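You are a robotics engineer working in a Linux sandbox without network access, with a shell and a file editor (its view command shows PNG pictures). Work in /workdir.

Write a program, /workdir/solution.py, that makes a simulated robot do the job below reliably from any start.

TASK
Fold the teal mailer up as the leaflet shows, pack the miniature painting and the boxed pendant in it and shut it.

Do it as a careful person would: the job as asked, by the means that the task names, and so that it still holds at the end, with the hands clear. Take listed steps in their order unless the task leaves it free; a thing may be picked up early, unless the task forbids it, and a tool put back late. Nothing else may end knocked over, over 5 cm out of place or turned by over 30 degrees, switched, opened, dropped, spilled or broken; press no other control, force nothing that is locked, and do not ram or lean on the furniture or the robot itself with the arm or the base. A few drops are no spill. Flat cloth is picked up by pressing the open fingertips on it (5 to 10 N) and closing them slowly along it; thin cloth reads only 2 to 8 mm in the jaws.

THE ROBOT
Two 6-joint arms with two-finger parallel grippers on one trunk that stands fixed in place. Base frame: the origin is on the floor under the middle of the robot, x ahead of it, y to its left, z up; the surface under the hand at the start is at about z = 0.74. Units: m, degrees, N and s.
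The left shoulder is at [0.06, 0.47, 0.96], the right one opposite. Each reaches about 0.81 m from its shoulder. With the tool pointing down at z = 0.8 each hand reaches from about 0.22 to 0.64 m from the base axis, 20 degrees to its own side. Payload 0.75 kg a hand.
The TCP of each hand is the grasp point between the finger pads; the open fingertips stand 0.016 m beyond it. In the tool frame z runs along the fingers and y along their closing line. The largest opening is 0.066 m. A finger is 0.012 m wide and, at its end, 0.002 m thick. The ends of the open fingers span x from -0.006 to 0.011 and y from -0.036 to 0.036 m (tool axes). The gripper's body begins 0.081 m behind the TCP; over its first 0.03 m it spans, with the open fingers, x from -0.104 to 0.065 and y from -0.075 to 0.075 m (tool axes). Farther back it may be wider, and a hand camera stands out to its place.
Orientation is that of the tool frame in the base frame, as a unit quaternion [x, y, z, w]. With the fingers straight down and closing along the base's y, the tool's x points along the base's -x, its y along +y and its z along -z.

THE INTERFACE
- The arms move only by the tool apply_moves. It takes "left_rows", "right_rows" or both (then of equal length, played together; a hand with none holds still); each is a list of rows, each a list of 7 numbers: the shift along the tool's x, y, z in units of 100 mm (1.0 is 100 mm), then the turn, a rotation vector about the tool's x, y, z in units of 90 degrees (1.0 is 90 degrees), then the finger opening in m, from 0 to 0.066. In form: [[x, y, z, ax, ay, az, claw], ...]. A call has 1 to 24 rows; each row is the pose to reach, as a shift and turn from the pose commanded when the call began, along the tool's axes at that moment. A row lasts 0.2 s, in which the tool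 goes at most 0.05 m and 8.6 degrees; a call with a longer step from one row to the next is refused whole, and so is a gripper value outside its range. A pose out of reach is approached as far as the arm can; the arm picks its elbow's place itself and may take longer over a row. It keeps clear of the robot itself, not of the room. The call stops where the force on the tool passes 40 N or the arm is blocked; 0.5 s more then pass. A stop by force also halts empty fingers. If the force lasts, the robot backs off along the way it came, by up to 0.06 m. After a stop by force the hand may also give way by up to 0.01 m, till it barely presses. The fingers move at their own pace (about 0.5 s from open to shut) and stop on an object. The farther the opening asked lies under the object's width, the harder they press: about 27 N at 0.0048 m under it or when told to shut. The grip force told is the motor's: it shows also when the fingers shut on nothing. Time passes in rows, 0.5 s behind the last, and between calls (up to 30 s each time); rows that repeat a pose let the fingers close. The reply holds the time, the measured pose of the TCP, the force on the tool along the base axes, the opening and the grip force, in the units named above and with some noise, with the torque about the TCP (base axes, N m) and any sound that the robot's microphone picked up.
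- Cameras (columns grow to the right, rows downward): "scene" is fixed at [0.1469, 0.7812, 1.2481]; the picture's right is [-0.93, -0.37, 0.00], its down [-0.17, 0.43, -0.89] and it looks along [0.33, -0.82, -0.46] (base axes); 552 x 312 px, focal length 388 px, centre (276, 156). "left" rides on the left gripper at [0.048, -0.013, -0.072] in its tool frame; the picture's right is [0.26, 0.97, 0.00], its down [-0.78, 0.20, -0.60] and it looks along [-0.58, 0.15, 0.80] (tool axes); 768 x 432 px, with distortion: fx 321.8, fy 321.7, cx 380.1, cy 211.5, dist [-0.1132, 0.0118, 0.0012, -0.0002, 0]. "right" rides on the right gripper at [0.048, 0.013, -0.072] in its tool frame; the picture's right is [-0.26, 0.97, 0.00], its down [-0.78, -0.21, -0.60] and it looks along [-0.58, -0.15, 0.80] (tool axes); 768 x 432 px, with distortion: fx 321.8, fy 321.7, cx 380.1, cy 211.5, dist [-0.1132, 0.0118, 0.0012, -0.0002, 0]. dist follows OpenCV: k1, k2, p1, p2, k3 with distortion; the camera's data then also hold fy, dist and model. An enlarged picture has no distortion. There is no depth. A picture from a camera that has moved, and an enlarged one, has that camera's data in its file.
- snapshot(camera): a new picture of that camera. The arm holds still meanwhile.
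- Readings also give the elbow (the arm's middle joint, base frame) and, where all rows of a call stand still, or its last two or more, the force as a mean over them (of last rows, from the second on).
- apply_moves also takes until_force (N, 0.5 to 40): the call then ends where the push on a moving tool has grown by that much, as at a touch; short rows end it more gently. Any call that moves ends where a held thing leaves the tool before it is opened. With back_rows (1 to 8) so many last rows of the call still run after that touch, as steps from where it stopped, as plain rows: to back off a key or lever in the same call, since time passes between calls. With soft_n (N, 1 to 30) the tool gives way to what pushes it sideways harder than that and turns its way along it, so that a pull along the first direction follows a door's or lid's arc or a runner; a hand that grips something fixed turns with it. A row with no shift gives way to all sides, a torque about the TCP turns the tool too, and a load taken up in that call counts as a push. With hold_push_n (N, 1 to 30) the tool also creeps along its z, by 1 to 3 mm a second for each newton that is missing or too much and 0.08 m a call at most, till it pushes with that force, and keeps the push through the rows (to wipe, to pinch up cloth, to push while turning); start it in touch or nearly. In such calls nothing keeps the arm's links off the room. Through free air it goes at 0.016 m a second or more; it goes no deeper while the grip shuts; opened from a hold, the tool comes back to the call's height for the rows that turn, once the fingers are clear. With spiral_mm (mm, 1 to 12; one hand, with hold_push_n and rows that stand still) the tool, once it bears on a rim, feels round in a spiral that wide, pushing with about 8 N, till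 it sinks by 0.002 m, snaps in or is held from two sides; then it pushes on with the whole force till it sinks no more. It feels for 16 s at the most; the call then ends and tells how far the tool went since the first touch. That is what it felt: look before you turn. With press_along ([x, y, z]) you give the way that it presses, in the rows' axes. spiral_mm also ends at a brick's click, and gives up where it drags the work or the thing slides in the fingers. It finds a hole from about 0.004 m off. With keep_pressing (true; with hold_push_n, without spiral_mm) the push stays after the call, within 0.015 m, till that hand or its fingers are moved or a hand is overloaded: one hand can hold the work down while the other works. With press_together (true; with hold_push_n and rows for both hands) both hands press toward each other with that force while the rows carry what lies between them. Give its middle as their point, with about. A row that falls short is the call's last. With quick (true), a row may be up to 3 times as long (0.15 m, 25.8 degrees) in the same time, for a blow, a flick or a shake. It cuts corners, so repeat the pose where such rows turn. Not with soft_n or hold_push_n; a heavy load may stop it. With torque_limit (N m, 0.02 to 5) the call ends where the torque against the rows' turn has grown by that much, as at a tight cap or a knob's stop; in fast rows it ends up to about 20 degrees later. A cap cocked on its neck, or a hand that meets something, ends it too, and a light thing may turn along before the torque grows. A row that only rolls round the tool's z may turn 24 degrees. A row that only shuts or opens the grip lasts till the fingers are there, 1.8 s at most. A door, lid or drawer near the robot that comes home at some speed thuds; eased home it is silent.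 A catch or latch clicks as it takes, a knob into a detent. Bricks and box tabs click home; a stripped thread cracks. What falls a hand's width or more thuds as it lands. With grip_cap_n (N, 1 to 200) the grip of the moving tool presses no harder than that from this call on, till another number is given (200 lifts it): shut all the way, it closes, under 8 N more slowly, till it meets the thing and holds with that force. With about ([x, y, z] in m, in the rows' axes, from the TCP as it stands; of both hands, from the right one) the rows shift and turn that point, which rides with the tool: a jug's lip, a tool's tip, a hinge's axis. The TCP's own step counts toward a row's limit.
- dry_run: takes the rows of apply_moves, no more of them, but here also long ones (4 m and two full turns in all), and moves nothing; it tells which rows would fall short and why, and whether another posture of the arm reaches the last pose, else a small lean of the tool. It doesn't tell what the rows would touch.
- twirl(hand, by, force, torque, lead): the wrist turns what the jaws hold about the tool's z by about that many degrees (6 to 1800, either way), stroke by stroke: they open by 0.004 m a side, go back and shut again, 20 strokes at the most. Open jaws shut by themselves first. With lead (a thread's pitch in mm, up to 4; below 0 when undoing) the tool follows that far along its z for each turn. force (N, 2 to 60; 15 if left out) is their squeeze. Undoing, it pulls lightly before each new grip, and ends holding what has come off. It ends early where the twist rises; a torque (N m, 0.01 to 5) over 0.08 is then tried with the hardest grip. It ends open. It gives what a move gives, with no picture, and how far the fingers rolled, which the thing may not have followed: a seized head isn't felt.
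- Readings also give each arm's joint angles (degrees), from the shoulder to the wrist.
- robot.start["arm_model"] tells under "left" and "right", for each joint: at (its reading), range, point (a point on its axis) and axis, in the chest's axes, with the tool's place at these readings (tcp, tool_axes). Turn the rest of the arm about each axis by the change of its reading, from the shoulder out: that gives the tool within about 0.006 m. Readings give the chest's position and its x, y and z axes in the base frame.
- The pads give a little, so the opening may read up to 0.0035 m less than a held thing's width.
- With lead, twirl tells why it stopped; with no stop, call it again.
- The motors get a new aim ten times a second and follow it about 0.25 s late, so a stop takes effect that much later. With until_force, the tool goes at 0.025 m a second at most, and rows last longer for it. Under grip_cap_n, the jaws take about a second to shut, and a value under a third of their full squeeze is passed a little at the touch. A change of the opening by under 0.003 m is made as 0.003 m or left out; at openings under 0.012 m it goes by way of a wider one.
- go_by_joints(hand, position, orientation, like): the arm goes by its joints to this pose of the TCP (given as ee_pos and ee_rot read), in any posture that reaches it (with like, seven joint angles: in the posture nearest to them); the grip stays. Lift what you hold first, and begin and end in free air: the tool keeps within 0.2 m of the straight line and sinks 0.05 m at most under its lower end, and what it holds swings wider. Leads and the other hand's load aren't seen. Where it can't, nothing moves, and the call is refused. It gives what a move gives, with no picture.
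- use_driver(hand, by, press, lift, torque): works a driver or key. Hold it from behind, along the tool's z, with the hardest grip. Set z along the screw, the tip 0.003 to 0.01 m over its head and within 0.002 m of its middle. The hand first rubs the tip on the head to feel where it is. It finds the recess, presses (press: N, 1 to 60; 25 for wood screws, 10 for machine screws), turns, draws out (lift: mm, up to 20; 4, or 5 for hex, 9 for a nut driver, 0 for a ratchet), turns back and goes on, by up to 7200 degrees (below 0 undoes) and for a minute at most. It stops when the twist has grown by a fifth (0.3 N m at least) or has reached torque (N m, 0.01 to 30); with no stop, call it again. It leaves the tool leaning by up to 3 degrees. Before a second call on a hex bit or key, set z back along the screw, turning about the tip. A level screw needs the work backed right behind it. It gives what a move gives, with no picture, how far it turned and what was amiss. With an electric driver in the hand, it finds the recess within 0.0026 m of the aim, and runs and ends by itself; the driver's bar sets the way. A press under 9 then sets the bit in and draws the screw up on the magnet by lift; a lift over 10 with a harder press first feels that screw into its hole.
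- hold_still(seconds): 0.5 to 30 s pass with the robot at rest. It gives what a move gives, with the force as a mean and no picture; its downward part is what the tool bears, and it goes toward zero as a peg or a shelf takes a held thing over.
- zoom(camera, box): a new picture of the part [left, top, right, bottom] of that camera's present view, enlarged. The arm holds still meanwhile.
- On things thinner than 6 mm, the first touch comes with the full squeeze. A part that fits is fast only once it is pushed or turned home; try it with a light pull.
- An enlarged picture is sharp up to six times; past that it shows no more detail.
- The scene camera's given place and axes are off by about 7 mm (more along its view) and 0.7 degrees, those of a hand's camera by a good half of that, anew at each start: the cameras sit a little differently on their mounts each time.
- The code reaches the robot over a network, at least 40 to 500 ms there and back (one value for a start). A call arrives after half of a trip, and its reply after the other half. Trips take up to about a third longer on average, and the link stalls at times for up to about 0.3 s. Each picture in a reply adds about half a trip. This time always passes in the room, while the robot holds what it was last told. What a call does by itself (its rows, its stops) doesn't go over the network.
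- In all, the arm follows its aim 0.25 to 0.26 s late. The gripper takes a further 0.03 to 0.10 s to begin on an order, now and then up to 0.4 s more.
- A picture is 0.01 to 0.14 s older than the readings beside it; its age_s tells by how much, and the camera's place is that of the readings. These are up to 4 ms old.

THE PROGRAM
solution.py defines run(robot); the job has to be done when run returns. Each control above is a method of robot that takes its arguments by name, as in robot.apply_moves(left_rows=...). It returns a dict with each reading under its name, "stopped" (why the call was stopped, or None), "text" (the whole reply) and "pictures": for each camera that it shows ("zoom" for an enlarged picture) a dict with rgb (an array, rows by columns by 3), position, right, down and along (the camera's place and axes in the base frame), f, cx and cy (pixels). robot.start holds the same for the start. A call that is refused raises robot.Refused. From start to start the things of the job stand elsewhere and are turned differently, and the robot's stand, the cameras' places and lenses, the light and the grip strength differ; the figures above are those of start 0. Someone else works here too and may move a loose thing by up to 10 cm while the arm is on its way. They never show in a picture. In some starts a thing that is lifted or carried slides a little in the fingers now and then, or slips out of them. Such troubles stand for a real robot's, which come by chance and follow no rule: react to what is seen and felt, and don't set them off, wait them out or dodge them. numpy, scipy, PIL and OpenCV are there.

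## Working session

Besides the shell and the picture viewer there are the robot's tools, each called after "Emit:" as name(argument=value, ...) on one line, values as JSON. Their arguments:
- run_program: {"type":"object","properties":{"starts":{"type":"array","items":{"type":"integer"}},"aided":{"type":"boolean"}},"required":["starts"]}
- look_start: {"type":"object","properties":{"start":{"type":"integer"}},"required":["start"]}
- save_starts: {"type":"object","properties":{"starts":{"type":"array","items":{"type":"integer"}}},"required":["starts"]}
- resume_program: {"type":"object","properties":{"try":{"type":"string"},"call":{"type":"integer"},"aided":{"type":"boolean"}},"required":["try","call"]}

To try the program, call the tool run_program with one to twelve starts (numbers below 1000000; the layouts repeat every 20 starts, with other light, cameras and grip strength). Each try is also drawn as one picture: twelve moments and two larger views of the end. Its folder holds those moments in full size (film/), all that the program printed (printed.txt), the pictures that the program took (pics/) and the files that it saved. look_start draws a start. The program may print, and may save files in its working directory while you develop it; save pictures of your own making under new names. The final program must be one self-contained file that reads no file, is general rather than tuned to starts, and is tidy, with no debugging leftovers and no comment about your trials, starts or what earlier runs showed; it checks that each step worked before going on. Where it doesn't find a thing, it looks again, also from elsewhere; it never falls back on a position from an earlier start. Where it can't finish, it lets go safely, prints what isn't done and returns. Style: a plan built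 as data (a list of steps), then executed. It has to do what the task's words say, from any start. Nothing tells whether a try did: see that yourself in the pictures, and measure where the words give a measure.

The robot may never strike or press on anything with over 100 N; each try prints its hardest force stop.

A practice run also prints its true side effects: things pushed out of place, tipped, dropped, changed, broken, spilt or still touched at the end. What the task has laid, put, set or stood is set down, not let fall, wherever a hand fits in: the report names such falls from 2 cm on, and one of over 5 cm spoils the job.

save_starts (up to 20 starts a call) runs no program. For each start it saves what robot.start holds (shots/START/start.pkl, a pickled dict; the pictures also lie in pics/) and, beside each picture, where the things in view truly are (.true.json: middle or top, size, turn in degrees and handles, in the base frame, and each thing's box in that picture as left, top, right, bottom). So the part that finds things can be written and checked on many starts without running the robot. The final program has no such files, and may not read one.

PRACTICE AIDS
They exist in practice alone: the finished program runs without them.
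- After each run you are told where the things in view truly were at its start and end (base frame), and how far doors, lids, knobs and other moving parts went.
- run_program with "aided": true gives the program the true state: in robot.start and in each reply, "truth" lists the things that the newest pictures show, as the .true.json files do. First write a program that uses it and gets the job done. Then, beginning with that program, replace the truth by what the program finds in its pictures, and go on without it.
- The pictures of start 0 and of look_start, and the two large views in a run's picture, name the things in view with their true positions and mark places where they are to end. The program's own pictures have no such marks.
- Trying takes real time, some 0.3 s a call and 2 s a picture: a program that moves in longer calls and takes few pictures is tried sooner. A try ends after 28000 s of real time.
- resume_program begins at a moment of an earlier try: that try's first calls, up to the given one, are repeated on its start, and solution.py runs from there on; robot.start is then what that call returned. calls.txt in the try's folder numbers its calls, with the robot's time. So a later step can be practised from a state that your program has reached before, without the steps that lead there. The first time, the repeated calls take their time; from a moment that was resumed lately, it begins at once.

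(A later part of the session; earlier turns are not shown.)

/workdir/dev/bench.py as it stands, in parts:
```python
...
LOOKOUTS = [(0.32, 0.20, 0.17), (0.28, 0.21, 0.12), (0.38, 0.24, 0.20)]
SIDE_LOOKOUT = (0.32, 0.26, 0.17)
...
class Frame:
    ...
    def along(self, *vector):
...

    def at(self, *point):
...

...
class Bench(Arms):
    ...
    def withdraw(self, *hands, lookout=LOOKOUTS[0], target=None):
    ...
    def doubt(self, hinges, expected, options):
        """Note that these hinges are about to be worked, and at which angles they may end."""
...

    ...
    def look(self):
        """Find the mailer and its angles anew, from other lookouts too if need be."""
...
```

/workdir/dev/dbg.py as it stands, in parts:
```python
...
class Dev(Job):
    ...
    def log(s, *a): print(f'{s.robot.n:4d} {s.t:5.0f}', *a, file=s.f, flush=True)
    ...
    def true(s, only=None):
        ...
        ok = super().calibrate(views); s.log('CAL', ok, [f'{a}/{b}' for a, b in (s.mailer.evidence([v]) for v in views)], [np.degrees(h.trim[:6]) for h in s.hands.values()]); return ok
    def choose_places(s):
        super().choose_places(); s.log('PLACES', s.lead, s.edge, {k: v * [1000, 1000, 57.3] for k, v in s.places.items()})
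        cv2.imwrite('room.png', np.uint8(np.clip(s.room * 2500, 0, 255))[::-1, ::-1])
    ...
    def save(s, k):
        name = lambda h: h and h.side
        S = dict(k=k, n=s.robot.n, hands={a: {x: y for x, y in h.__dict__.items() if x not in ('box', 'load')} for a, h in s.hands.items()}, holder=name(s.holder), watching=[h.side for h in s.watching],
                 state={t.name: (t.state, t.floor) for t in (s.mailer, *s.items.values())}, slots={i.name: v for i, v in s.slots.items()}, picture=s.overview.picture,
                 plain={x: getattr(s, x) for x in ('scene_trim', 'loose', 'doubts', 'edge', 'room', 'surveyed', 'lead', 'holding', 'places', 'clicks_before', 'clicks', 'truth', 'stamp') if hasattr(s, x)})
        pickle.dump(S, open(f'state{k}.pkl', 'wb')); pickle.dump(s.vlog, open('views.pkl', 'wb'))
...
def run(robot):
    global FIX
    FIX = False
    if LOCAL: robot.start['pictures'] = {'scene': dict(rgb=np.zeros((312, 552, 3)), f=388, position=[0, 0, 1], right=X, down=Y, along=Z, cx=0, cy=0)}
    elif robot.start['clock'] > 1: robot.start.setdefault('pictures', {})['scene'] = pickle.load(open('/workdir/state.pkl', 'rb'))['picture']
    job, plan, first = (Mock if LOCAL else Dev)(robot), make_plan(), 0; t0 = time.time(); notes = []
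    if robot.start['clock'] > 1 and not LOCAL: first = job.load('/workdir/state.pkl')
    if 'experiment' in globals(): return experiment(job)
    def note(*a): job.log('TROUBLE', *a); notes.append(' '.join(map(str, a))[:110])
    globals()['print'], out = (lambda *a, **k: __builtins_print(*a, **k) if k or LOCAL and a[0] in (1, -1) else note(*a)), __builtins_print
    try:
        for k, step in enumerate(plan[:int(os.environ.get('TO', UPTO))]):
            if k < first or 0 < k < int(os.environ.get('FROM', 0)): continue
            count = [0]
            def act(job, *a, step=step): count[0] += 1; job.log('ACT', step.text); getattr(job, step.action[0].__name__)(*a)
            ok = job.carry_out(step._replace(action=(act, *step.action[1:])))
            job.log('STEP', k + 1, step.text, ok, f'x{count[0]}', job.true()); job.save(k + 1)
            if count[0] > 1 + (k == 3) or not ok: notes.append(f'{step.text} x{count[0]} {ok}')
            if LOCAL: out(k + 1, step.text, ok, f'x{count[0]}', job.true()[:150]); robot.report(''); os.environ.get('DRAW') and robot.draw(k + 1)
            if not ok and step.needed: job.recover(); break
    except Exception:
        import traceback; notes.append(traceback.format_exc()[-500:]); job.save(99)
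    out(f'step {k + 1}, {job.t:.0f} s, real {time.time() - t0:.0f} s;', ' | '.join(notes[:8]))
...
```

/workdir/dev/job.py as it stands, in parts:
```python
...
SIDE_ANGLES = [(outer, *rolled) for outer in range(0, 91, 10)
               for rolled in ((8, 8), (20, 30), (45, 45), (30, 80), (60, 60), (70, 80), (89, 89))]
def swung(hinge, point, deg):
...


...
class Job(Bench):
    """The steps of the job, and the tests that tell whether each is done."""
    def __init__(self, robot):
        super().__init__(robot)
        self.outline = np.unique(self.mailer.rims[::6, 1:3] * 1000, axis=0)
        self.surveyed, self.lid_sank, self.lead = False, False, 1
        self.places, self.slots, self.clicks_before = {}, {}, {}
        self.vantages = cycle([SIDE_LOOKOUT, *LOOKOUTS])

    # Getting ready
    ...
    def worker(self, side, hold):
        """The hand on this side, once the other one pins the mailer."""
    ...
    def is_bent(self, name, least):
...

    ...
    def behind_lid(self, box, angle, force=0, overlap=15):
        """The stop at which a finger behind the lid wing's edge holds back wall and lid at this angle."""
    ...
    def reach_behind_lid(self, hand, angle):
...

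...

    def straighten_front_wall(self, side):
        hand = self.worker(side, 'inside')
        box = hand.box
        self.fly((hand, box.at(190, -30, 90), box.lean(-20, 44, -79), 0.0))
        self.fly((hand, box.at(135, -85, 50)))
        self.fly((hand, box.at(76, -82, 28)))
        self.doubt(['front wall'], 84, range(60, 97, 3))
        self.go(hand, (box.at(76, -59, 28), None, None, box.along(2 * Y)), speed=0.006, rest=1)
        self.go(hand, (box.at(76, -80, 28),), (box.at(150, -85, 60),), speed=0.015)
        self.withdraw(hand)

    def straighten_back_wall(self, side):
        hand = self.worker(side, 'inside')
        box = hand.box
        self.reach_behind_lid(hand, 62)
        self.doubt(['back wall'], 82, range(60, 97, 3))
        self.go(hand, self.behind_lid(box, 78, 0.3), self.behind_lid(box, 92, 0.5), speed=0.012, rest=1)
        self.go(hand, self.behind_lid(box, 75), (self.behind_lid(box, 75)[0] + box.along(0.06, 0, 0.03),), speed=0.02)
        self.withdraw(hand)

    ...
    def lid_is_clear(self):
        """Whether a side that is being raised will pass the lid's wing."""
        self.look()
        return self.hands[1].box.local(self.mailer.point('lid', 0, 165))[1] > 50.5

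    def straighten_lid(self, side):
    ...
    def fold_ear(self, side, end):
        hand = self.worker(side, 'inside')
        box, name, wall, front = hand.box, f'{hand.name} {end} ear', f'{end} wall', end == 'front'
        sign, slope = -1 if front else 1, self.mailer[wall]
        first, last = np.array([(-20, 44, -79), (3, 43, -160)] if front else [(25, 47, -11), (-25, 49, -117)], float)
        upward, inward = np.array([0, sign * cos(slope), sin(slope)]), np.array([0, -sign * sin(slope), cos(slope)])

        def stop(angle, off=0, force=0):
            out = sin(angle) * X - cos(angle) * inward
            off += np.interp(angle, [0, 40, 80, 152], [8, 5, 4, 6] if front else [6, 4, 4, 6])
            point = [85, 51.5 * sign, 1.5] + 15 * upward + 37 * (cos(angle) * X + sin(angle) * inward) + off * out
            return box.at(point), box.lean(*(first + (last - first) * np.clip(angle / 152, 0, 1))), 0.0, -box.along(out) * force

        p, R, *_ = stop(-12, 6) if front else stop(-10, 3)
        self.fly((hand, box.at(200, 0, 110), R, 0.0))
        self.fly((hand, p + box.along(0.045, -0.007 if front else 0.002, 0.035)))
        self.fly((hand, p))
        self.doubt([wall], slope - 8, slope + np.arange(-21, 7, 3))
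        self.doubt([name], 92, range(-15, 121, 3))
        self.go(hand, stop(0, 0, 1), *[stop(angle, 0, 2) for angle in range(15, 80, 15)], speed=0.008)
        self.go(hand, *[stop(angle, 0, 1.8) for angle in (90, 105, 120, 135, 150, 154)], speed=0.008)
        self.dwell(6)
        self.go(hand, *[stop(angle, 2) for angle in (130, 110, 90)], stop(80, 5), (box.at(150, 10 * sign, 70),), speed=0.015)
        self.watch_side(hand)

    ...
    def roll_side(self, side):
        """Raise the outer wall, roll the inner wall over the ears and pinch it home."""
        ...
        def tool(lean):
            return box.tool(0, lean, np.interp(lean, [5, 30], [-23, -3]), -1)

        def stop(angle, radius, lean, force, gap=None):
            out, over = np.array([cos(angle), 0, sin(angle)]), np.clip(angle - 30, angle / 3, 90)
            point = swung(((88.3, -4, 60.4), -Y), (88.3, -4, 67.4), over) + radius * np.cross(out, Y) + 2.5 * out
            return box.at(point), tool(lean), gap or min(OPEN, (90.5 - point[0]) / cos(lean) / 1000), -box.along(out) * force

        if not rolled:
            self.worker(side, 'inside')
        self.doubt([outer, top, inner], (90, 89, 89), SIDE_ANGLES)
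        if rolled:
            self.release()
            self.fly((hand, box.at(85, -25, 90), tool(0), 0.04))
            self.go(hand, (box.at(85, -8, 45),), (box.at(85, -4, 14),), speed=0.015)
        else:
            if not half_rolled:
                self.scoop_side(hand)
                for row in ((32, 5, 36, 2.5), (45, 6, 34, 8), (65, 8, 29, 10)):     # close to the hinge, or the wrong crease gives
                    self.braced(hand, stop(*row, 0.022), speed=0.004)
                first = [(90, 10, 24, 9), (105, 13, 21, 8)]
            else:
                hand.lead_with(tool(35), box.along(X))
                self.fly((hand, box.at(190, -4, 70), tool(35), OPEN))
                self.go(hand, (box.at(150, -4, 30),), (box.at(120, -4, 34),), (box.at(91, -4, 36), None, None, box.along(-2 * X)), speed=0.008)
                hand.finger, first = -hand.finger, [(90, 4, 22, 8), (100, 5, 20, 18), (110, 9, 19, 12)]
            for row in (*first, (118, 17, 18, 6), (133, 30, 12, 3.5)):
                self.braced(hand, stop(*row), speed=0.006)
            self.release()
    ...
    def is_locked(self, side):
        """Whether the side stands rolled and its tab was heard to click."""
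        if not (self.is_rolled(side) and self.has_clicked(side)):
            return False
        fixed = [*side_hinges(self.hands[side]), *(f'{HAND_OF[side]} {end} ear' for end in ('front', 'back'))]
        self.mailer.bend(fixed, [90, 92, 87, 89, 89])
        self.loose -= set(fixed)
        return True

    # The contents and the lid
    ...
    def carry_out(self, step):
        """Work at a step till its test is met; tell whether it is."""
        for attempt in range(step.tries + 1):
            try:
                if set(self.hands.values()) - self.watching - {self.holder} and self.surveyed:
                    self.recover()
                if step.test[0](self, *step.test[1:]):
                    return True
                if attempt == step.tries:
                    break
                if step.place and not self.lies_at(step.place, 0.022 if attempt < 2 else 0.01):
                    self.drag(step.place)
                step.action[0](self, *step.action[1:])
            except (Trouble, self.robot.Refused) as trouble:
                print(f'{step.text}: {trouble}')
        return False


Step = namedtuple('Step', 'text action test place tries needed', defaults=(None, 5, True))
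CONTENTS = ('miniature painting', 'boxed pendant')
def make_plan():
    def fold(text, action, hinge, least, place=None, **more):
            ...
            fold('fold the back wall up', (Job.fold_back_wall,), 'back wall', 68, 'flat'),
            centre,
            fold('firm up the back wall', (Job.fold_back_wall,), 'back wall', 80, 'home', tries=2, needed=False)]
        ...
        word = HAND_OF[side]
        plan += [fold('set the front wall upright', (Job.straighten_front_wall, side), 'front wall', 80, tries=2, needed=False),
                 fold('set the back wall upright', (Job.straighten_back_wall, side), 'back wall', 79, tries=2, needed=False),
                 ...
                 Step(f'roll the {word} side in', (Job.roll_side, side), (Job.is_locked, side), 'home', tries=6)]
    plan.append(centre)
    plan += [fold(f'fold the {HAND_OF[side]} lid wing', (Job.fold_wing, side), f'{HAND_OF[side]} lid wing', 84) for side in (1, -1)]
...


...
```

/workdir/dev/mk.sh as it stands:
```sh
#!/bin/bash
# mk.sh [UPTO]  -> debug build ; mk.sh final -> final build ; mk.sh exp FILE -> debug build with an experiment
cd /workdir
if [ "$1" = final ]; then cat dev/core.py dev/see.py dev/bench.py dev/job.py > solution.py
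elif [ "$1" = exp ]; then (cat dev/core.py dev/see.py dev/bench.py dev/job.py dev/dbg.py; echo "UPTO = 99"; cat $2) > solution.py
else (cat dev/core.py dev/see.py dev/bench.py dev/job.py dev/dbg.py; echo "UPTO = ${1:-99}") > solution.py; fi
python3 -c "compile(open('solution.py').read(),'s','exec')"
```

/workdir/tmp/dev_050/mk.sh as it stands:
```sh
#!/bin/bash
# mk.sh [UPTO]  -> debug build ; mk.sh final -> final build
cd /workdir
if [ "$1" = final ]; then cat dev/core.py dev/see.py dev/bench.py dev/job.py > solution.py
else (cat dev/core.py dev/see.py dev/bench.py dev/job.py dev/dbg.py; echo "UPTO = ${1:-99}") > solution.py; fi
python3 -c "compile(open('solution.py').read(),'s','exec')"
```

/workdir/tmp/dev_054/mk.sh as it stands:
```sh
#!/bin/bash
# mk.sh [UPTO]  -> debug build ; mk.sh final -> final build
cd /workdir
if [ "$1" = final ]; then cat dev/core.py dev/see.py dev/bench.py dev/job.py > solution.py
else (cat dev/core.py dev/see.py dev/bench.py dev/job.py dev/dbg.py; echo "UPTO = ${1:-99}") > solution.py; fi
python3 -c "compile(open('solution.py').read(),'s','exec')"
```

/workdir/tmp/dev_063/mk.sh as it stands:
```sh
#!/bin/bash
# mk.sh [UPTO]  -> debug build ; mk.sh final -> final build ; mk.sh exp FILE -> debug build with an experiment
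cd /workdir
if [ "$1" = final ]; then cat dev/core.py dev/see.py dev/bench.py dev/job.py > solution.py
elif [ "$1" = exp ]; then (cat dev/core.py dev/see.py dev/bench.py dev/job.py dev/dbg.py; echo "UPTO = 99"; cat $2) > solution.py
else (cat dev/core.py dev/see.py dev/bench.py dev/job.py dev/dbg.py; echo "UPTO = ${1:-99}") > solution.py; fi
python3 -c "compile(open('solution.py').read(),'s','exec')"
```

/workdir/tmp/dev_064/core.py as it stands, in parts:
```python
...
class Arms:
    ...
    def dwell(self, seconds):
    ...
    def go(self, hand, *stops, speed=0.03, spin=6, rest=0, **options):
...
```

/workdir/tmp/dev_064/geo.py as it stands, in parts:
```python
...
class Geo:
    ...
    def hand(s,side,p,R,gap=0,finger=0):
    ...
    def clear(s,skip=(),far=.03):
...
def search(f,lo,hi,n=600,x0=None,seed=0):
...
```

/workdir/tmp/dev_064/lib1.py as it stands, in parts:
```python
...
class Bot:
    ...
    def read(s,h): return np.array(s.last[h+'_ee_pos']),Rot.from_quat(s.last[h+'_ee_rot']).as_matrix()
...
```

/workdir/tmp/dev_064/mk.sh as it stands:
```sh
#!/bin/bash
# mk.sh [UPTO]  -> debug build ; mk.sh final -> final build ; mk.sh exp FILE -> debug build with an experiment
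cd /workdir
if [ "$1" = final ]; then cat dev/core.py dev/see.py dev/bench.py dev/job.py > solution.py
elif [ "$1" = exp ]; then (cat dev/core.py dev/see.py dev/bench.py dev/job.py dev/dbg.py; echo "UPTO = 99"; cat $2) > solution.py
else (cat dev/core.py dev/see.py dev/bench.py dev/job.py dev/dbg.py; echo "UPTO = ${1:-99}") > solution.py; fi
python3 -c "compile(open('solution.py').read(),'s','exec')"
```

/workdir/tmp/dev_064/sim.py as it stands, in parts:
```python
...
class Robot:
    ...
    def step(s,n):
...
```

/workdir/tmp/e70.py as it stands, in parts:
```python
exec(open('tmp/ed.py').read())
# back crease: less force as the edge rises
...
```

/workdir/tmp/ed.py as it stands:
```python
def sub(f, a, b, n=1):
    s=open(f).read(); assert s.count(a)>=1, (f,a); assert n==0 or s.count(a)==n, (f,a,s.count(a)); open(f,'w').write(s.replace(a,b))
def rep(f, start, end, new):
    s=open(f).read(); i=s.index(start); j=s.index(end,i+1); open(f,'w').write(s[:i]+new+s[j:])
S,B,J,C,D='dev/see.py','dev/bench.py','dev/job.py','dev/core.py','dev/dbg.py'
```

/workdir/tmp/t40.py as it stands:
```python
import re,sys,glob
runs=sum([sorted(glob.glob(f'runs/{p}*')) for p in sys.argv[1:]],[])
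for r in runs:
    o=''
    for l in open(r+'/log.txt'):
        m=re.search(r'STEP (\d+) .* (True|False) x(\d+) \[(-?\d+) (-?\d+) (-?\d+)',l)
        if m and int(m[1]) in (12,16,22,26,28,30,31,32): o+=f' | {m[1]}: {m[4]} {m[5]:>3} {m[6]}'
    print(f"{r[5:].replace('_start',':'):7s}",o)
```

```bash
cd /workdir; cut -c1-150 runs/066_start46/log.txt | sed -n 11,32p
```

```text
 425   895   mv  r [94. -4. 81.] e[-3.1 -0.3  1.8] g22 f[-2. -0.  1.] r15.6 n4.9 [364 7 -91] riw=28 row=85 rwt=6
 426   896   mv  r [89. -4. 69.] e[-3.9 -0.6  3.6] g22 f[-2. -0. -1.] r4.9 n3.5 [364 7 -91] riw=35 row=90 rwt=14
 427   898   mv  r [87. -4. 70.] e[-3.  -0.4  2.5] g22 f[-6. -0. -6.] r5.0 n3.3 [364 7 -91] rwt=16
 428   899   mv  r [82. -4. 70.] e[-1.8 -0.5 -1.3] g22 f[-4.  0. -9.] r3.8 n2.4 [364 7 -91] rwt=42
 429   901   mv  r [76. -4. 66.] e[ 2.7 -0.5 -5.8] g17 f[-0. -0. -9.] r3.1 n0.5 [364 7 -91] riw=33 rwt=82
 430   903   mv  r [72. -4. 62.] e[ 4.  -0.1 -6. ] g21 f[ 2.  0. -8.] r9.2 n0.5 [364 7 -91] riw=35 row=87 rwt=90
 431   904   mv  r [65. -4. 55.] e[ 6.9  1.3 -4.9] g27 f[ 3.  0. -5.] [364 7 -91] rfe=90 riw=38 rwt=98
 432   905   mv  r [58. -4. 42.] e[ 5.2  2.5 -3.5] g33 f[ 2.  0. -3.] [364 7 -91] riw=42
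 433   909   mv  l [190. -22. 130.] e[-0.4  0.5 -1.8] g0 [364 7 -91] 
 435   916   mv  l [193. -48. 170.] e[-1.3  0.2 -1.3] g64 [364 7 -91] 
 436   918   mv  r [55. -4. 27.] e[ 6.1  5.6 -1.7] g36 f[ 2. -0. -1.] [365 7 -89] riw=52
 437   919   mv  r [56. -4. 17.] e[ 4.6  5.1 -0.4] g34 f[ 1.  0. -0.] [359 6 -82] riw=56
 438   921   mv  r [90. -4. 11.] e[-0.5  4.   5.4] g8 [372 4 -92] riw=109 rwt=71
 439   923   mv  r [90. -0. 10.] e[-1.7  1.2  4.8] g9 f[  0.   0. -10.] [373 5 -92] riw=101 rwt=80
 440   925 NOTE ['heard: click']
 440   925   mv  r [88.  1.  9.] e[-0.2  0.1  5.8] g9 f[  0.   0. -17.] [373 6 -92] 
 441   927   mv  r [88.  1.  9.] e[-2.3  2.2  5.8] g9 [374 8 -91] 
 442   929   mv  r [86.  3. 15.] e[ 2.3  0.6 -1.3] g66 [374 9 -90] 
 443   932   mv  r [ 98. -15. 110.] e[ 2.6 -0.8 -3. ] g66 [374 8 -90] 
 445   939   mv  r [267. -39. 170.] e[ 1.4  0.  -1.4] g66 [374 8 -90] 
 448   939 LOOK True ['157/192', '256/288', '272/292'] [373.9   7.1 -90.2] row=79 rwt=90 riw=89 off [-0.1 -0.9 -0.2] rfe 93/89 row 79/90!! rwt 90/80 r
 449   944   mv  r [110. -30. 100.] e[-2.3 -0.6 -1.2] g0 [374 8 -90] 
```

```bash
cd /workdir && cat > tmp/t43.py <<'E'
import re,sys,glob
for r in sum([sorted(glob.glob(f'runs/{p}*')) for p in sys.argv[1:]],[]):
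    L=open(r+'/log.txt').read().split('\n'); seen=set()
    for i,l in enumerate(L):
        m=re.search(r'ACT roll the (left|right) side',l)
        if not m or m[1] in seen: continue
        seen.add(m[1]); side=m[1][0]
        prev=[x for x in L[:i] if 'STEP' in x][-1]; cur={k:int(v) for k,v in re.findall(r'(\w+)=(-?\d+)',prev)}
        out=f"{r[5:].replace('_start',':'):8s}{side} lid{cur['bw']+cur.get('l',0)-90:+3d} "; j=i+1; p0=None; on=False
        while j<len(L) and not re.search('ACT|STEP|LOOK',L[j]):
            x=L[j]; j+=1
            if 'click' in x: out+=' CLICK'
            if not re.search(r'mv  '+side,x): continue
            p=[int(v) for v in re.search(r'\[(\d+) (-?\d+) (-?\d+)',x).groups()]
            if re.search(r'\[5\d\. +-\d+\. +42\.\]',x): p0=p; on=True; continue
            if on:
                e=[float(v) for v in re.search(r'e\[([^\]]*)\]',x)[1].split()]
                out+=f" e{e[0]:+.0f}{e[1]:+.0f}({p[0]-p0[0]:+d}{p[1]-p0[1]:+d}{p[2]-p0[2]:+d})"
                if '110.]' in x: break
        print(out)
E
python3 tmp/t43.py 064 | cut -c1-175
```

```text
064:107 l lid -7  e+3+2(+0+1+0) e+3+2(+0+2+0) e+1+0(+0+4+0) e+0+0(+0+5+0) e-0+0(+0+5+0) e+0+1(+0+5+1) e+5+0(+1+5+1) e+4-2(+1+5+1)
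064:107 r lid -2  e+5+1(+0-1+0) e+5+1(+0-4+0) e-2+1(+1-2+0) CLICK e+0+0(+0-2+0) e+1+1(+2-3+0) e+2+2(+3-4+0) e+5-1(+3-4+0)
064:116 l lid +2  e+5+3(+0+1-2) e+4+2(+0+3-3) e-2+0(+1+2-1) e+0-1(+1+3+0) CLICK e-0-0(+1+3+0) e-0+0(+1+3+0) e+1-1(+2+3-1) e+2-1(+6+5-3)
064:116 r lid +6  e+7+5(+2+0+3) e+2+3(-16+5+19) e-5-1(-8+3+8) e+1+0(-8+2+8) e-0+0(-8+2+8) e-2+1(-7+4+8) e+1+1(-6+4+9) e+4-1(-10-5+16)
064:145 l lid -7  e+4-0(+0+0+0) e+4+1(+0+1+0) e+0+0(+1+2+1) e+0+0(+1+3+1) CLICK e+0+0(+1+3+1) e-0+0(+1+3+1) e+4-2(+0+3+1) e+4-2(-1+3+1)
064:145 r lid -2  e+4+2(+0-1+1) e+3+1(+0-2+1) e+1+3(+3-4+0) CLICK e-0+0(+3-4+0) e-0+1(+3-4+0) e+2+1(+3-4+0) e+5-2(+3-4+0)
064:22  l lid -7  e+4+3(+0+2-1) e+5+4(+0+3-1) e+0+3(+1+3+0) CLICK e-1+1(+1+3+0) e-1+1(+1+3+0) e+2+4(+5-3+1) e+2+1(+5-3+1)
064:22  r lid -2  e+3+3(+0+0+0) e+2+3(+0+0+0) e-0+4(+2-3+0) e+1-1(+2-4+0) e+0-0(+1-4+0) e+1-0(+1-5+0) e+4+1(+3-6+0) e+3-1(+3-6+0)
064:24  l lid -7  e+8+2(+0+7-1) e+7+4(+1+7-1) e+4+1(+1+9+0) e+0+0(+1+10+0) e+0-0(+1+10+0) e+0-0(+1+10+0) e+4+1(+2+17-1) e+5-2(-1+7+1)
064:30  l lid -3  e+3+1(+0+0+0) e+2+1(+0+0+0) e-2+2(+2+2+1) CLICK e+0-0(+2+2+0) e+0+1(+3+2+0) e+1+0(+3+2+0) e+3-1(+3+2+0)
064:30  r lid +1  e+7+5(+1+0+2) e+5+2(-1-3+5) e+1+3(+1-4+4) CLICK e-2+3(+2-3+4) e-2+3(+2-2+4) e+2+1(+2-1+4) e+4-1(+1-2+5)
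064:33  l lid -3  e+5+1(+0+0+0) e+3+1(+0+0+0) e+0+1(+0+4-1) e+0+0(+0+5+0) e+0+0(+0+5+0) e-0+1(+0+5-1) e+4+1(+0+5-1) e+3+0(+0+5-1)
064:33  r lid +2  e+6+5(+0+0+1) e+4+3(-6-1+8) e-2+4(+7-2+0) e-0+1(+8-2+0) e+0-0(+8-2+0) CLICK e-0+0(+8-2+0) e+2+2(+8-1+0) e+4-1(+8-1+0)
064:37  l lid -7  e+3+3(+0+0+0) e+2+2(+0+0+0) e-2+1(+0+1+1) CLICK e-0+1(+0+1+1) e-0+1(+0+1+1) e+1+2(+0+1+1) e+3-1(+0+1+1)
064:37  r lid -2  e+5+2(+1-1+0) e+4+2(+1-1+0) e-1+1(+1-1+0) CLICK e+0+0(+1-1-1) e+0+0(+1-1-1) e+2+2(+0+0-1) e+4-2(-1-2+0)
064:40  l lid -3  e+5+2(+0+1+0) e+4+1(+0+2+0) e+0+1(+0+4+0) e+0+0(+0+4+0) e+0-0(+0+4+0) e+1-0(+0+5+0) e+4+1(+1+6+0) e+2+0(+1+6+0)
064:40  r lid +2  e+7+6(+0+1+3) e+4+3(-8+0+11) e-3+1(+7+1+0) CLICK e+1+0(+7+0+0) e+1+0(+8+0+0) e+2+2(+8+0+0) e+3-0(+8+0+0)
064:41  l lid +2  e+6+2(+1+5+0) e+6+3(+2+5+0) e-1+2(+3+3+1) CLICK e-0+0(+3+3+1) e+1+3(+5+4+1) e+2+2(+3+0+3) e+4-1(+6+4-1)
064:41  r lid +5  e+6+3(+1+1+1) e+6+3(-10+4+12) e-3+0(+8+0-1) e+1-0(+8-1+0) e-0+0(+8-1-1) e-0+1(+8+0+0) e+2+0(+7+8-1) e+3-2(+6+7-1)
064:46  l lid -3  e+4+1(+1+1+0) e+3+1(+1+1+0) e-1+2(+2+3+0) CLICK e-0+0(+3+2+0) e-0+0(+3+2+0) e+1+1(+3+2+0) e+5-1(+2+3+0)
064:46  r lid +1  e+6+6(+1+0+2) e+3+3(-4+0+8) e-2+3(+7-1+1) e-2+1(+6+0+2) e-0+0(+6+0+2) e-2+2(+7+2+2) e+2+2(+8-2+2) e+2-0(+6+0+1)
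064:49  l lid +4  e+6+4(+1+0-1) e+4+1(-2+1-4) e-1+1(+5+2+1) CLICK e-0+1(+5+2+1) e-0+1(+5+2+1) e+2+2(+6-3+3) e+4-1(+6+0-1)
064:49  r lid +7 
```

```bash
cd /workdir && python3 - <<'E'
exec(open('tmp/ed.py').read())
sub(J,"((32, 5, 36, 2.5), (45, 6, 34, 8), (65, 8, 29, 10))","((32, 3.5, 36, 2.5), (45, 4.5, 34, 8), (65, 6.5, 29, 10))")
sub(J,"first = [(90, 10, 24, 9), (105, 13, 21, 8)]","first = [(90, 8.5, 24, 9), (105, 12, 21, 8)]")
sub(J,"return box.tool(0, lean, np.interp(lean, [5, 30], [-23, -3]), -1)","return box.tool(0, lean, np.interp(lean, [0, 1, 6, 30], [-23, -25, -25, -3]), -1)")
sub(J,"""            point = swung(((88.3, -4, 60.4), -Y), (88.3, -4, 67.4), over) + radius * np.cross(out, Y) + 2.5 * out
""","""            point = swung(((88.3, 0, 60.4), -Y), (88.3, -4 - 3 * (angle > 120), 67.4), over) + radius * np.cross(out, Y) + 2.5 * out
""")
E
cat > tmp/x8.py <<'E'
def experiment(job):
    job.look(); hand = job.worker(1, 'inside'); box = hand.box
    job.reach_behind_lid(hand, 80)
    for a in (92, 100, 108, 113): job.go(hand, job.behind_lid(box, a, 2, 22), speed=0.012)
    job.dwell(5); job.go(hand, job.behind_lid(box, 80), (job.behind_lid(box, 80)[0] + box.along(0.06, 0, 0.03),), speed=0.02); job.withdraw(hand)
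    job.doubt(['lid'], 8, range(-15, 22, 3))
    for _ in range(2):
        ok = job.lid_is_clear(); job.log('CLEAR', ok, job.mailer['lid'], job.true())
        if ok: break
        job.straighten_lid(1)
    job.look(); job.roll_side(1); job.log('END', job.is_locked(1), job.true())
E
dev/mk.sh exp tmp/x8.py
```

```text
(no output)
```

Emit:
resume_program(try="064_start46", call=413, aided=true)

```text
start 46: the program ran to its end; ended at 1024 s after 68 calls; force stops 0; side effects: none; picture: runs/067_start46/film.png
truly, at the start (base frame, m): teal mailer middle [0.35, -0.008, 0.741], turned -108.0 degrees; miniature painting middle [0.365, 0.304, 0.748], turned -84.0 degrees; teal mailer inside top [0.354, -0.009, 0.743], turned -108.0 degrees; boxed pendant middle [0.338, -0.267, 0.749], turned -91.0 degrees; teal mailer right outer wall middle [0.314, -0.12, 0.741], turned to -0.0 degrees (shut 90.0, open 0.0); teal mailer right wall top middle [0.303, -0.152, 0.741], turned to -0.0 degrees (shut 90.0, open 0.0); teal mailer right inner wall middle [0.293, -0.182, 0.741], turned to -0.0 degrees (shut 90.0, open 0.0); teal mailer right back ear middle [0.392, -0.135, 0.741], turned to 0.0 degrees (shut 90.0, open 0.0); teal mailer right front ear middle [0.241, -0.085, 0.741], turned to -0.0 degrees (shut 90.0, open 0.0); teal mailer back wall middle [0.428, -0.034, 0.741], turned to -0.0 degrees (shut 90.0, open 0.0); teal mailer left front ear middle [0.308, 0.119, 0.741], turned to -0.0 degrees (shut 90.0, open 0.0); teal mailer right lid wing middle [0.472, -0.152, 0.741], turned to 0.0 degrees (shut 90.0, open 0.0); teal mailer left wall top middle [0.398, 0.135, 0.741], turned to -0.0 degrees (shut 90.0, open 0.0); teal mailer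 front wall middle [0.274, 0.017, 0.741], turned to 0.0 degrees (shut 90.0, open 0.0); teal mailer left outer wall middle [0.387, 0.104, 0.741], turned to -0.0 degrees (shut 90.0, open 0.0); teal mailer left inner wall middle [0.408, 0.165, 0.741], turned to -0.0 degrees (shut 90.0, open 0.0)
truly, at the end (base frame, m): teal mailer middle [0.36, 0.002, 0.741], turned -97.0 degrees; miniature painting middle [0.454, 0.264, 0.748], turned -90.0 degrees; boxed pendant middle [0.443, -0.257, 0.749], turned -90.0 degrees; teal mailer right lid wing middle [0.399, -0.101, 0.851], turned to 9.2 degrees (shut 90.0, open 0.0); teal mailer left lid wing middle [0.425, 0.094, 0.851], turned to 1.0 degrees (shut 90.0, open 0.0); teal mailer right wall top middle [0.35, -0.082, 0.8], turned to 92.1 degrees (shut 90.0, open 0.0); teal mailer left wall top middle [0.37, 0.087, 0.801], turned to 90.0 degrees (shut 90.0, open 0.0); teal mailer left front ear middle [0.341, 0.09, 0.77], turned to 89.4 degrees (shut 90.0, open 0.0); teal mailer right outer wall middle [0.349, -0.086, 0.771], turned to 89.5 degrees (shut 90.0, open 0.0); teal mailer left outer wall middle [0.37, 0.09, 0.771], turned to 89.5 degrees (shut 90.0, open 0.0); teal mailer right inner wall middle [0.35, -0.079, 0.772], turned to 87.2 degrees (shut 90.0, open 0.0); teal mailer left inner wall middle [0.369, 0.083, 0.772], turned to 89.3 degrees (shut 90.0, open 0.0); teal mailer right back ear middle [0.379, -0.086, 0.77], turned to 89.4 degrees (shut 90.0, open 0.0); teal mailer left back ear middle [0.399, 0.083, 0.77], turned to 89.4 degrees (shut 90.0, open 0.0); teal mailer tuck flap middle [0.416, -0.005, 0.926], turned to -0.0 degrees (shut 90.0, open 0.0); teal mailer lid middle [0.413, -0.004, 0.85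], turned to -1.5 degrees (shut 90.0, open 0.0)
truly, parts that move: teal mailer right outer wall turns from 90 (shut) to 0 (open) degrees: -0 at the start, -0 to 90.5 on the way, 89.5 at the end; teal mailer right wall top turns from 90 (shut) to 0 (open) degrees: -0 at the start, -0.2 to 98.3 on the way, 92.1 at the end; teal mailer right inner wall turns from 90 (shut) to 0 (open) degrees: -0 at the start, -0 to 108.7 on the way, 87.2 at the end; teal mailer right back ear turns from 90 (shut) to 0 (open) degrees: 0 at the start, 0 to 91.8 on the way, 89.4 at the end; teal mailer right front ear turns from 90 (shut) to 0 (open) degrees: -0 at the start, -0 to 92.8 on the way, 89.4 at the end; teal mailer back wall turns from 90 (shut) to 0 (open) degrees: -0 at the start, -0 to 90.5 on the way, 89.2 at the end; teal mailer left front ear turns from 90 (shut) to 0 (open) degrees: -0 at the start, -0 to 89.4 on the way, 89.4 at the end; teal mailer right lid wing turns from 90 (shut) to 0 (open) degrees: 0 at the start, 0 to 25.7 on the way, 9.2 at the end
```

```bash
cd /workdir; cut -c1-160 runs/067_start46/log.txt | head -70
```

```text
 415   877 LOOK True ['171/195', '282/319'] [364.5   6.3 -91.2]  off [ 0.5 -0.7 -0.2] rbe 97/92
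 417   886   mv  r [200.  60. 130.] e[-0.2  0.7 -0.5] g66 [364 7 -91] bw=88 fw=89 lbe=89 lfe=89 liw=89 low=90 lwt=91 l=3 rbe=92 rfe=93 riw=19
 418   887   mv  r [147.  78. 149.] e[ 0.3 -0.9  0.1] g66 [364 7 -91] 
 419   889   mv  r [ 97.  78. 129.] e[-0.  -1.4 -0.9] g66 [364 7 -91] 
 420   890   mv  r [ 97.  49. 125.] e[-1.7 -2.2 -1.8] g66 f[-0. -2.  0.] [364 7 -91] bw=90 l=5
 421   891   mv  r [ 97.  32. 123.] e[ 1.8  7.1 -0.3] g66 f[-0. -2.  0.] [363 6 -92] l=7 rlw=8
 422   893   mv  r [ 97.  15. 119.] e[ 5.  11.5  3.2] g63 f[-0. -2.  0.] [359 5 -95] l=9 rlw=13
 423   894   mv  r [ 97.   5. 115.] e[ 6.  14.1  5.7] g56 f[-0. -2.  0.] [357 4 -96] l=11 rlw=23
 425   902   mv  r [157.  78. 159.] e[ 2.4  3.2 -1.5] g66 [357 4 -96] l=4 rlw=12
 427   912   mv  r [207. -40. 170.] e[-0.3  0.9 -0.8] g66 [357 4 -96] 
 429   912 LOOK True ['160/191', '93/141'] [357.1   5.5 -96. ] l=4 off [ 0.1  1.5 -0. ] rbe 96/92 rlw -1/12!!
 429   912 CLEAR False 3.733774576941672 [357 4 -96] bw=90 fw=89 lbe=89 lfe=89 liw=89 low=90 lwt=90 l=4 rbe=92 rfe=93 riw=19 rlw=12
 431   923   mv  r [170. -20. 150.] e[ 0.3  2.2 -0.1] g0 [357 4 -96] 
 432   924   mv  r [ 84.  25. 134.] e[0.8 2.  1.2] g0 [357 4 -96] 
 433   927   mv  r [ 84.  79. 133.] e[-1.6 -2.  -0.3] g0 f[0. 2. 0.] [357 4 -96] bw=84 l=-12 rlw=10
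 435   934   mv  r [170. -20. 150.] e[ 0.6 -0.3 -2.2] g0 [357 4 -96] bw=88 l=-2
 437   943   mv  r [208. -15. 170.] e[ 1.  -0.3 -1.5] g66 [357 4 -96] 
 439   943 LOOK True ['168/203', '104/142'] [357.7   5.4 -96.1] l=-2 off [ 0.7  1.4 -0.1] rbe 95/92 rlw -1/9!!
 439   943 CLEAR True -2.2276558537102074 [357 4 -96] bw=88 fw=89 lbe=89 lfe=89 liw=89 low=90 lwt=90 l=-2 rbe=92 rfe=93 riw=19 rlw=9
 440   947   mv  r [240.  -4.  60.] e[-2.   0.5  1.7] g0 [357 4 -96] 
 441   949   mv  r [230.  -4.  16.] e[-0.3  0.9  0.3] g0 [357 4 -96] 
 442   950   mv  r [224.  -4.   6.] e[ 0.  -0.  -0.3] g0 [357 4 -96] 
 443   952   mv  r [207.  -4.   6.] e[ 5.5  1.  -2.5] g0 f[-1. -0.  0.] [358 4 -96] 
 444   953   mv  r [203.  -4.  19.] e[1.6 1.4 0.3] g0 f[-2. -0.  1.] [358 4 -96] riw=30 rwt=4
 445   954   mv  r [195.  -4.  38.] e[-0.4  0.3  0.4] g0 f[-2. -0.  1.] [358 4 -96] riw=34 row=6 rwt=8
 446   956   mv  r [174.  -4.  70.] e[-2.8 -1.1  0.4] g0 f[-2. -0.  1.] [358 4 -96] riw=37 row=22 rwt=10
 447   958   mv  r [142.  -4.  90.] e[-1.2 -1.2  0.7] g0 f[-2. -0.  1.] [358 4 -96] riw=42 row=39 rwt=13
 448   959   mv  r [115.  -4.  90.] e[-1.3 -0.9  1.1] g22 f[-2. -0.  1.] [358 4 -96] riw=32 row=66 rwt=8
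 449   961   mv  r [94. -4. 81.] e[-2.3 -0.6  2. ] g22 f[-2. -0.  1.] r14.9 n6.5 [358 4 -96] riw=28 row=85 rwt=6
 450   962   mv  r [87. -4. 72.] e[-2.9 -1.3  3.8] g22 f[-2. -0. -1.] r6.8 n4.8 [358 4 -96] riw=36 row=90 rwt=12
 451   964   mv  r [85. -4. 72.] e[-3.  -1.4  1.5] g22 f[-6.  0. -6.] r6.5 n3.8 [358 4 -96] riw=39 rwt=18
 452   965   mv  r [79. -4. 71.] e[-1.  -1.2 -2.1] g22 f[-4.  0. -9.] r5.3 n2.5 [358 4 -96] rwt=40
 453   967   mv  r [74. -4. 66.] e[ 2.7 -1.3 -5.9] g20 f[-0. -0. -9.] r4.9 n0.1 [358 4 -96] riw=36 rwt=74
 454   968   mv  r [69. -4. 62.] e[ 6.6 -1.1 -8.3] g23 f[ 2. -0. -8.] [358 4 -96] rfe=91 riw=34 row=88 rwt=97
 455   970   mv  r [65. -4. 55.] e[ 6.   0.1 -5.6] g26 f[ 3.  0. -5.] [358 4 -96] riw=36
 456   972   mv  r [58. -7. 42.] e[ 5.   2.9 -2.5] g34 f[ 2. -0. -3.] [358 4 -96] riw=39
 457   975   mv  l [190. -22. 130.] e[-2.5  0.9 -2.4] g0 [358 4 -96] 
 459   983   mv  l [189. -58. 170.] e[-0.5  0.6 -2.4] g64 [358 4 -96] 
 460   984   mv  r [55. -7. 27.] e[3.7 3.2 0.4] g35 f[ 2. -0. -1.] [358 5 -96] riw=48
 461   986   mv  r [56. -7. 17.] e[2.9 2.4 1.5] g35 f[ 1. -0. -0.] [358 5 -96] riw=53
 462   987   mv  r [90. -4. 11.] e[-2.4  0.6  7.1] g8 [361 5 -97] riw=109 rwt=71
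 463   989   mv  r [88. -3. 12.] e[-0.   0.1  5.8] g8 f[  0.   0. -10.] [360 5 -96] 
 464   991   mv  r [88. -3. 12.] e[-0.1  0.2  5.7] g8 f[  0.   0. -17.] [361 5 -96] riw=106 rwt=74
 465   993   mv  r [88. -3. 12.] e[-0.3  0.4  5.5] g8 [361 5 -96] 
 466   995   mv  r [87. -3. 17.] e[0.6 0.8 0.2] g66 [361 5 -96] riw=102 rwt=78
 467   997   mv  r [ 98. -15. 110.] e[ 1.5 -0.8 -1.6] g66 [361 5 -96] 
 469  1005   mv  r [268.  -9. 170.] e[ 1.3  0.1 -1.9] g66 [361 5 -96] 
 472  1005 LOOK True ['118/162', '252/281', '218/255'] [360.5   3.6 -96.2] row=88 rwt=77 riw=80 off [-0.5 -1.4 -0.2] rfe 93/90 riw 80/102 rlw -1/9!!
 473  1010   mv  r [110. -30. 100.] e[-0.7 -1.7  0.2] g0 [361 5 -96] 
 474  1012   mv  r [83. -5. 76.] e[1.6 2.  0.2] g0 [361 5 -96] 
 475  1013   mv  r [83. -4. 64.] e[0.8 1.5 0.5] g0 [361 5 -96] 
 476  1015 NOTE ['heard: click']
 476  1015   mv  r [83. -4. 64.] e[ 1.8  1.6 -1.5] g0 f[  0.   0. -16.] [361 5 -96 TILT 1] riw=87 rwt=92
 477  1018   mv  r [120. -40. 110.] e[ 0.4 -0.2 -1.9] g0 [360 2 -97] 
 478  1022   mv  r [207. -18. 170.] e[-0.9 -0.6 -1.4] g66 [360 2 -97] 
 481  1022 LOOK True ['138/169', '250/281', '135/174'] [359.4   0.4 -96.7]  off [-0.6 -1.6  0.3] rfe 93/89 rbe 95/89 rwt 76/92 riw 80/87 rlw -1/9!!
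 481  1022 END True [360 2 -97] bw=89 fw=89 lbe=89 lfe=89 liw=89 low=90 lwt=90 rbe=89 rfe=89 riw=87 rlw=9 row=90 rwt=92
```

```bash
cd /workdir && cat > tmp/e71.py <<'E'
exec(open('tmp/ed.py').read())
sub(J,"""        self.vantages = cycle([SIDE_LOOKOUT, *LOOKOUTS])
""","""        self.dragged = set()    # walls that other folds may have pulled outward
        self.vantages = cycle([SIDE_LOOKOUT, *LOOKOUTS])
""")
sub(J,"""    def straighten_front_wall(self, side):
""","""    def is_upright(self, wall):
        return self.is_bent(wall, 79.5) and wall not in self.dragged

    def straighten_front_wall(self, side):
""")
sub(J,"""        self.go(hand, (box.at(76, -80, 28),), (box.at(150, -85, 60),), speed=0.015)
""","""        self.dragged.discard('front wall')
        self.go(hand, (box.at(76, -80, 28),), (box.at(150, -85, 60),), speed=0.015)
""")
sub(J,"""        self.go(hand, self.behind_lid(box, 75), (self.behind_lid(box, 75)[0]""","""        self.dragged.discard('back wall')
        self.go(hand, self.behind_lid(box, 75), (self.behind_lid(box, 75)[0]""")
sub(J,"""        self.doubt([name], 92, range(-15, 121, 3))
""","""        self.doubt([name], 92, range(-15, 121, 3))
        self.dragged.add(wall)
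""")
sub(J,"""        self.doubt([outer, top, inner], (90, 89, 89), SIDE_ANGLES)
""","""        self.doubt([outer, top, inner], (90, 89, 89), SIDE_ANGLES)
        self.dragged |= {'front wall', 'back wall'}
""")
sub(J,"""        self.loose -= set(fixed)
""","""        self.loose -= set(fixed)
        self.dragged.clear()
""")
sub(J,"[1] > 50.5","[1] > 52")
sub(J,"""                step.action[0](self, *step.action[1:])
""","""                for helpful in step.first:
                    self.carry_out(helpful)
                step.action[0](self, *step.action[1:])
""")
sub(J,"Step = namedtuple('Step', 'text action test place tries needed', defaults=(None, 5, True))",
"""# A step's action is repeated till its test is met. Before each try the mailer is drawn to its place, and the steps
# listed as first are seen to.
Step = namedtuple('Step', 'text action test place tries needed first', defaults=(None, 5, True, ()))""")
rep(J,"""        plan += [fold('set the front wall upright'""","    plan.append(centre)","""        upright = [Step('set the front wall upright', (Job.straighten_front_wall, side), (Job.is_upright, 'front wall'), tries=2),
                   Step('set the back wall upright', (Job.straighten_back_wall, side), (Job.is_upright, 'back wall'), tries=2),
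                   Step('set the lid upright', (Job.straighten_lid, side), (Job.lid_is_clear,), tries=2 * (side > 0))]
        plan += [Step(f'crease the {word} side', (Job.crease_side, side), (Job.is_lifted, f'{word} inner wall', side * 211, 0, 10), 'home'),
                 Step(f'roll the {word} side in', (Job.roll_side, side), (Job.is_locked, side), 'home', tries=6, first=upright)]
""")
sub(D,"""    def choose_places(s):
""","""    def straighten_front_wall(s, side): s.log('SUB front'); super().straighten_front_wall(side)
    def straighten_back_wall(s, side): s.log('SUB back'); super().straighten_back_wall(side)
    def straighten_lid(s, side): s.log('SUB lid'); super().straighten_lid(side)
    def choose_places(s):
""")
sub(D,"'clicks_before', 'clicks',","'clicks_before', 'clicks', 'dragged',")
sub(D,"""            ok = job.carry_out(step._replace(action=(act, *step.action[1:])))
""","""            first_ = [f._replace(action=(getattr(type(job), f.action[0].__name__), *f.action[1:])) for f in step.first]
            ok = job.carry_out(step._replace(action=(act, *step.action[1:]), first=first_))
""")
E
python3 tmp/e71.py; grep -n "upright" dev/job.py | cut -c1-170; python3 tmp/t19.py 064_start22 064_start30 064_start37 064_start107 064_start145 064_start33 064_start40 064_start41 | cut -c1-220; python3 tmp/t40.py 064 | cut -c1-200
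```

```text
31:    """Along a flap that is tipped this far from upright toward the front."""
419:    def is_upright(self, wall):
830:        upright = [Step('set the front wall upright', (Job.straighten_front_wall, side), (Job.is_upright, 'front wall'), tries=2),
831:                   Step('set the back wall upright', (Job.straighten_back_wall, side), (Job.is_upright, 'back wall'), tries=2),
832:                   Step('set the lid upright', (Job.straighten_lid, side), (Job.lid_is_clear,), tries=2 * (side > 0))]
834:                 Step(f'roll the {word} side in', (Job.roll_side, side), (Job.is_locked, side), 'home', tries=6, first=upright)]
064_start22  |718 m(-35,3,-1) |752 m(-35,4,-1) b(33,8,0)
064_start30  |643 m(-36,2,1) |677 m(-36,1,1) b(35,5,1)
064_start37  |555 m(-35,2,0) |583 m(-36,3,-1) b(33,3,0)
064_start107  |524 m(-35,3,-1) |551 m(-35,2,-1) b(33,4,-1)
064_start145  |554 m(-33,3,-1) |582 m(-33,3,-1) b(36,7,2)
064_start33  |587 m(-35,0,1) |616 m(-34,-1,1) b(34,-0,0)
064_start40  |592 m(-37,-1,1) |620 m(-36,-2,1) b(33,1,-1)
064_start41  |577 m(-33,-3,2) |606 m(-35,-3,2) b(34,-3,-2)
064:107  | 12: 367  -6 -92 | 16: 368  -5 -92 | 22: 368   4 -91 | 26: 371  -1 -92 | 28: 372  -3 -92 | 30: 376  -1 -93 | 31: 379  -2 -91 | 32: 380  -2 -92
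064:116  | 12: 367  -5 -91 | 16: 368  -6 -91 | 22: 374   2 -94 | 26: 353 -14 -79
064:145  | 12: 358   2 -91 | 16: 359   2 -91 | 22: 358   7 -91 | 26: 363   0 -91 | 28: 363  -1 -91 | 30: 365   1 -92 | 31: 365   1 -92 | 32: 367   0 -93
064:22   | 12: 363   1 -90 | 16: 363   1 -90 | 22: 368  -2 -89 | 26: 371 -13 -89 | 28: 364   3 -90 | 30: 365   3 -90 | 31: 364   2 -90 | 32: 366   5 -90
064:24   | 12: 359  -1 -91 | 16: 359  -2 -91 | 22: 360   0 -89
064:30   | 12: 357   5 -88 | 16: 358   7 -88 | 22: 361  13 -88 | 26: 363   6 -84 | 28: 353  -4 -90 | 30: 356  -1 -92 | 31: 359  -2 -90 | 32: 359  -3 -91
064:33   | 12: 360   0 -89 | 16: 362  -2 -89 | 22: 363   5 -89 | 26: 371   1 -90 | 28: 357   0 -90 | 30: 360   0 -91 | 31: 361   0 -91 | 32: 362   1 -91
064:37   | 12: 358   3 -89 | 16: 359   2 -90 | 22: 360   5 -89 | 26: 359   1 -89 | 28: 360   0 -89 | 30: 362   1 -89 | 31: 361  -1 -88 | 32: 362  -5 -89
064:40   | 12: 358   4 -89 | 16: 359   2 -89 | 22: 360  13 -89 | 26: 368  10 -89 | 28: 358  -5 -91 | 30: 361  -2 -92 | 31: 363  -2 -91 | 32: 364  -1 -92
064:41   | 12: 358  -1 -90 | 16: 359  -1 -90 | 22: 364   5 -92 | 26: 370   9 -92 | 28: 361  -7 -90 | 30: 367  -4 -93 | 31: 372  -5 -90 | 32: 374  -6 -91
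064:46   | 12: 362   3 -91 | 16: 361   4 -91 | 22: 364   7 -91 | 26: 355 -11 -77
064:49   | 12: 356   2 -89 | 16: 357   1 -89 | 22: 362   2 -91 | 26: 369  -3 -97
```

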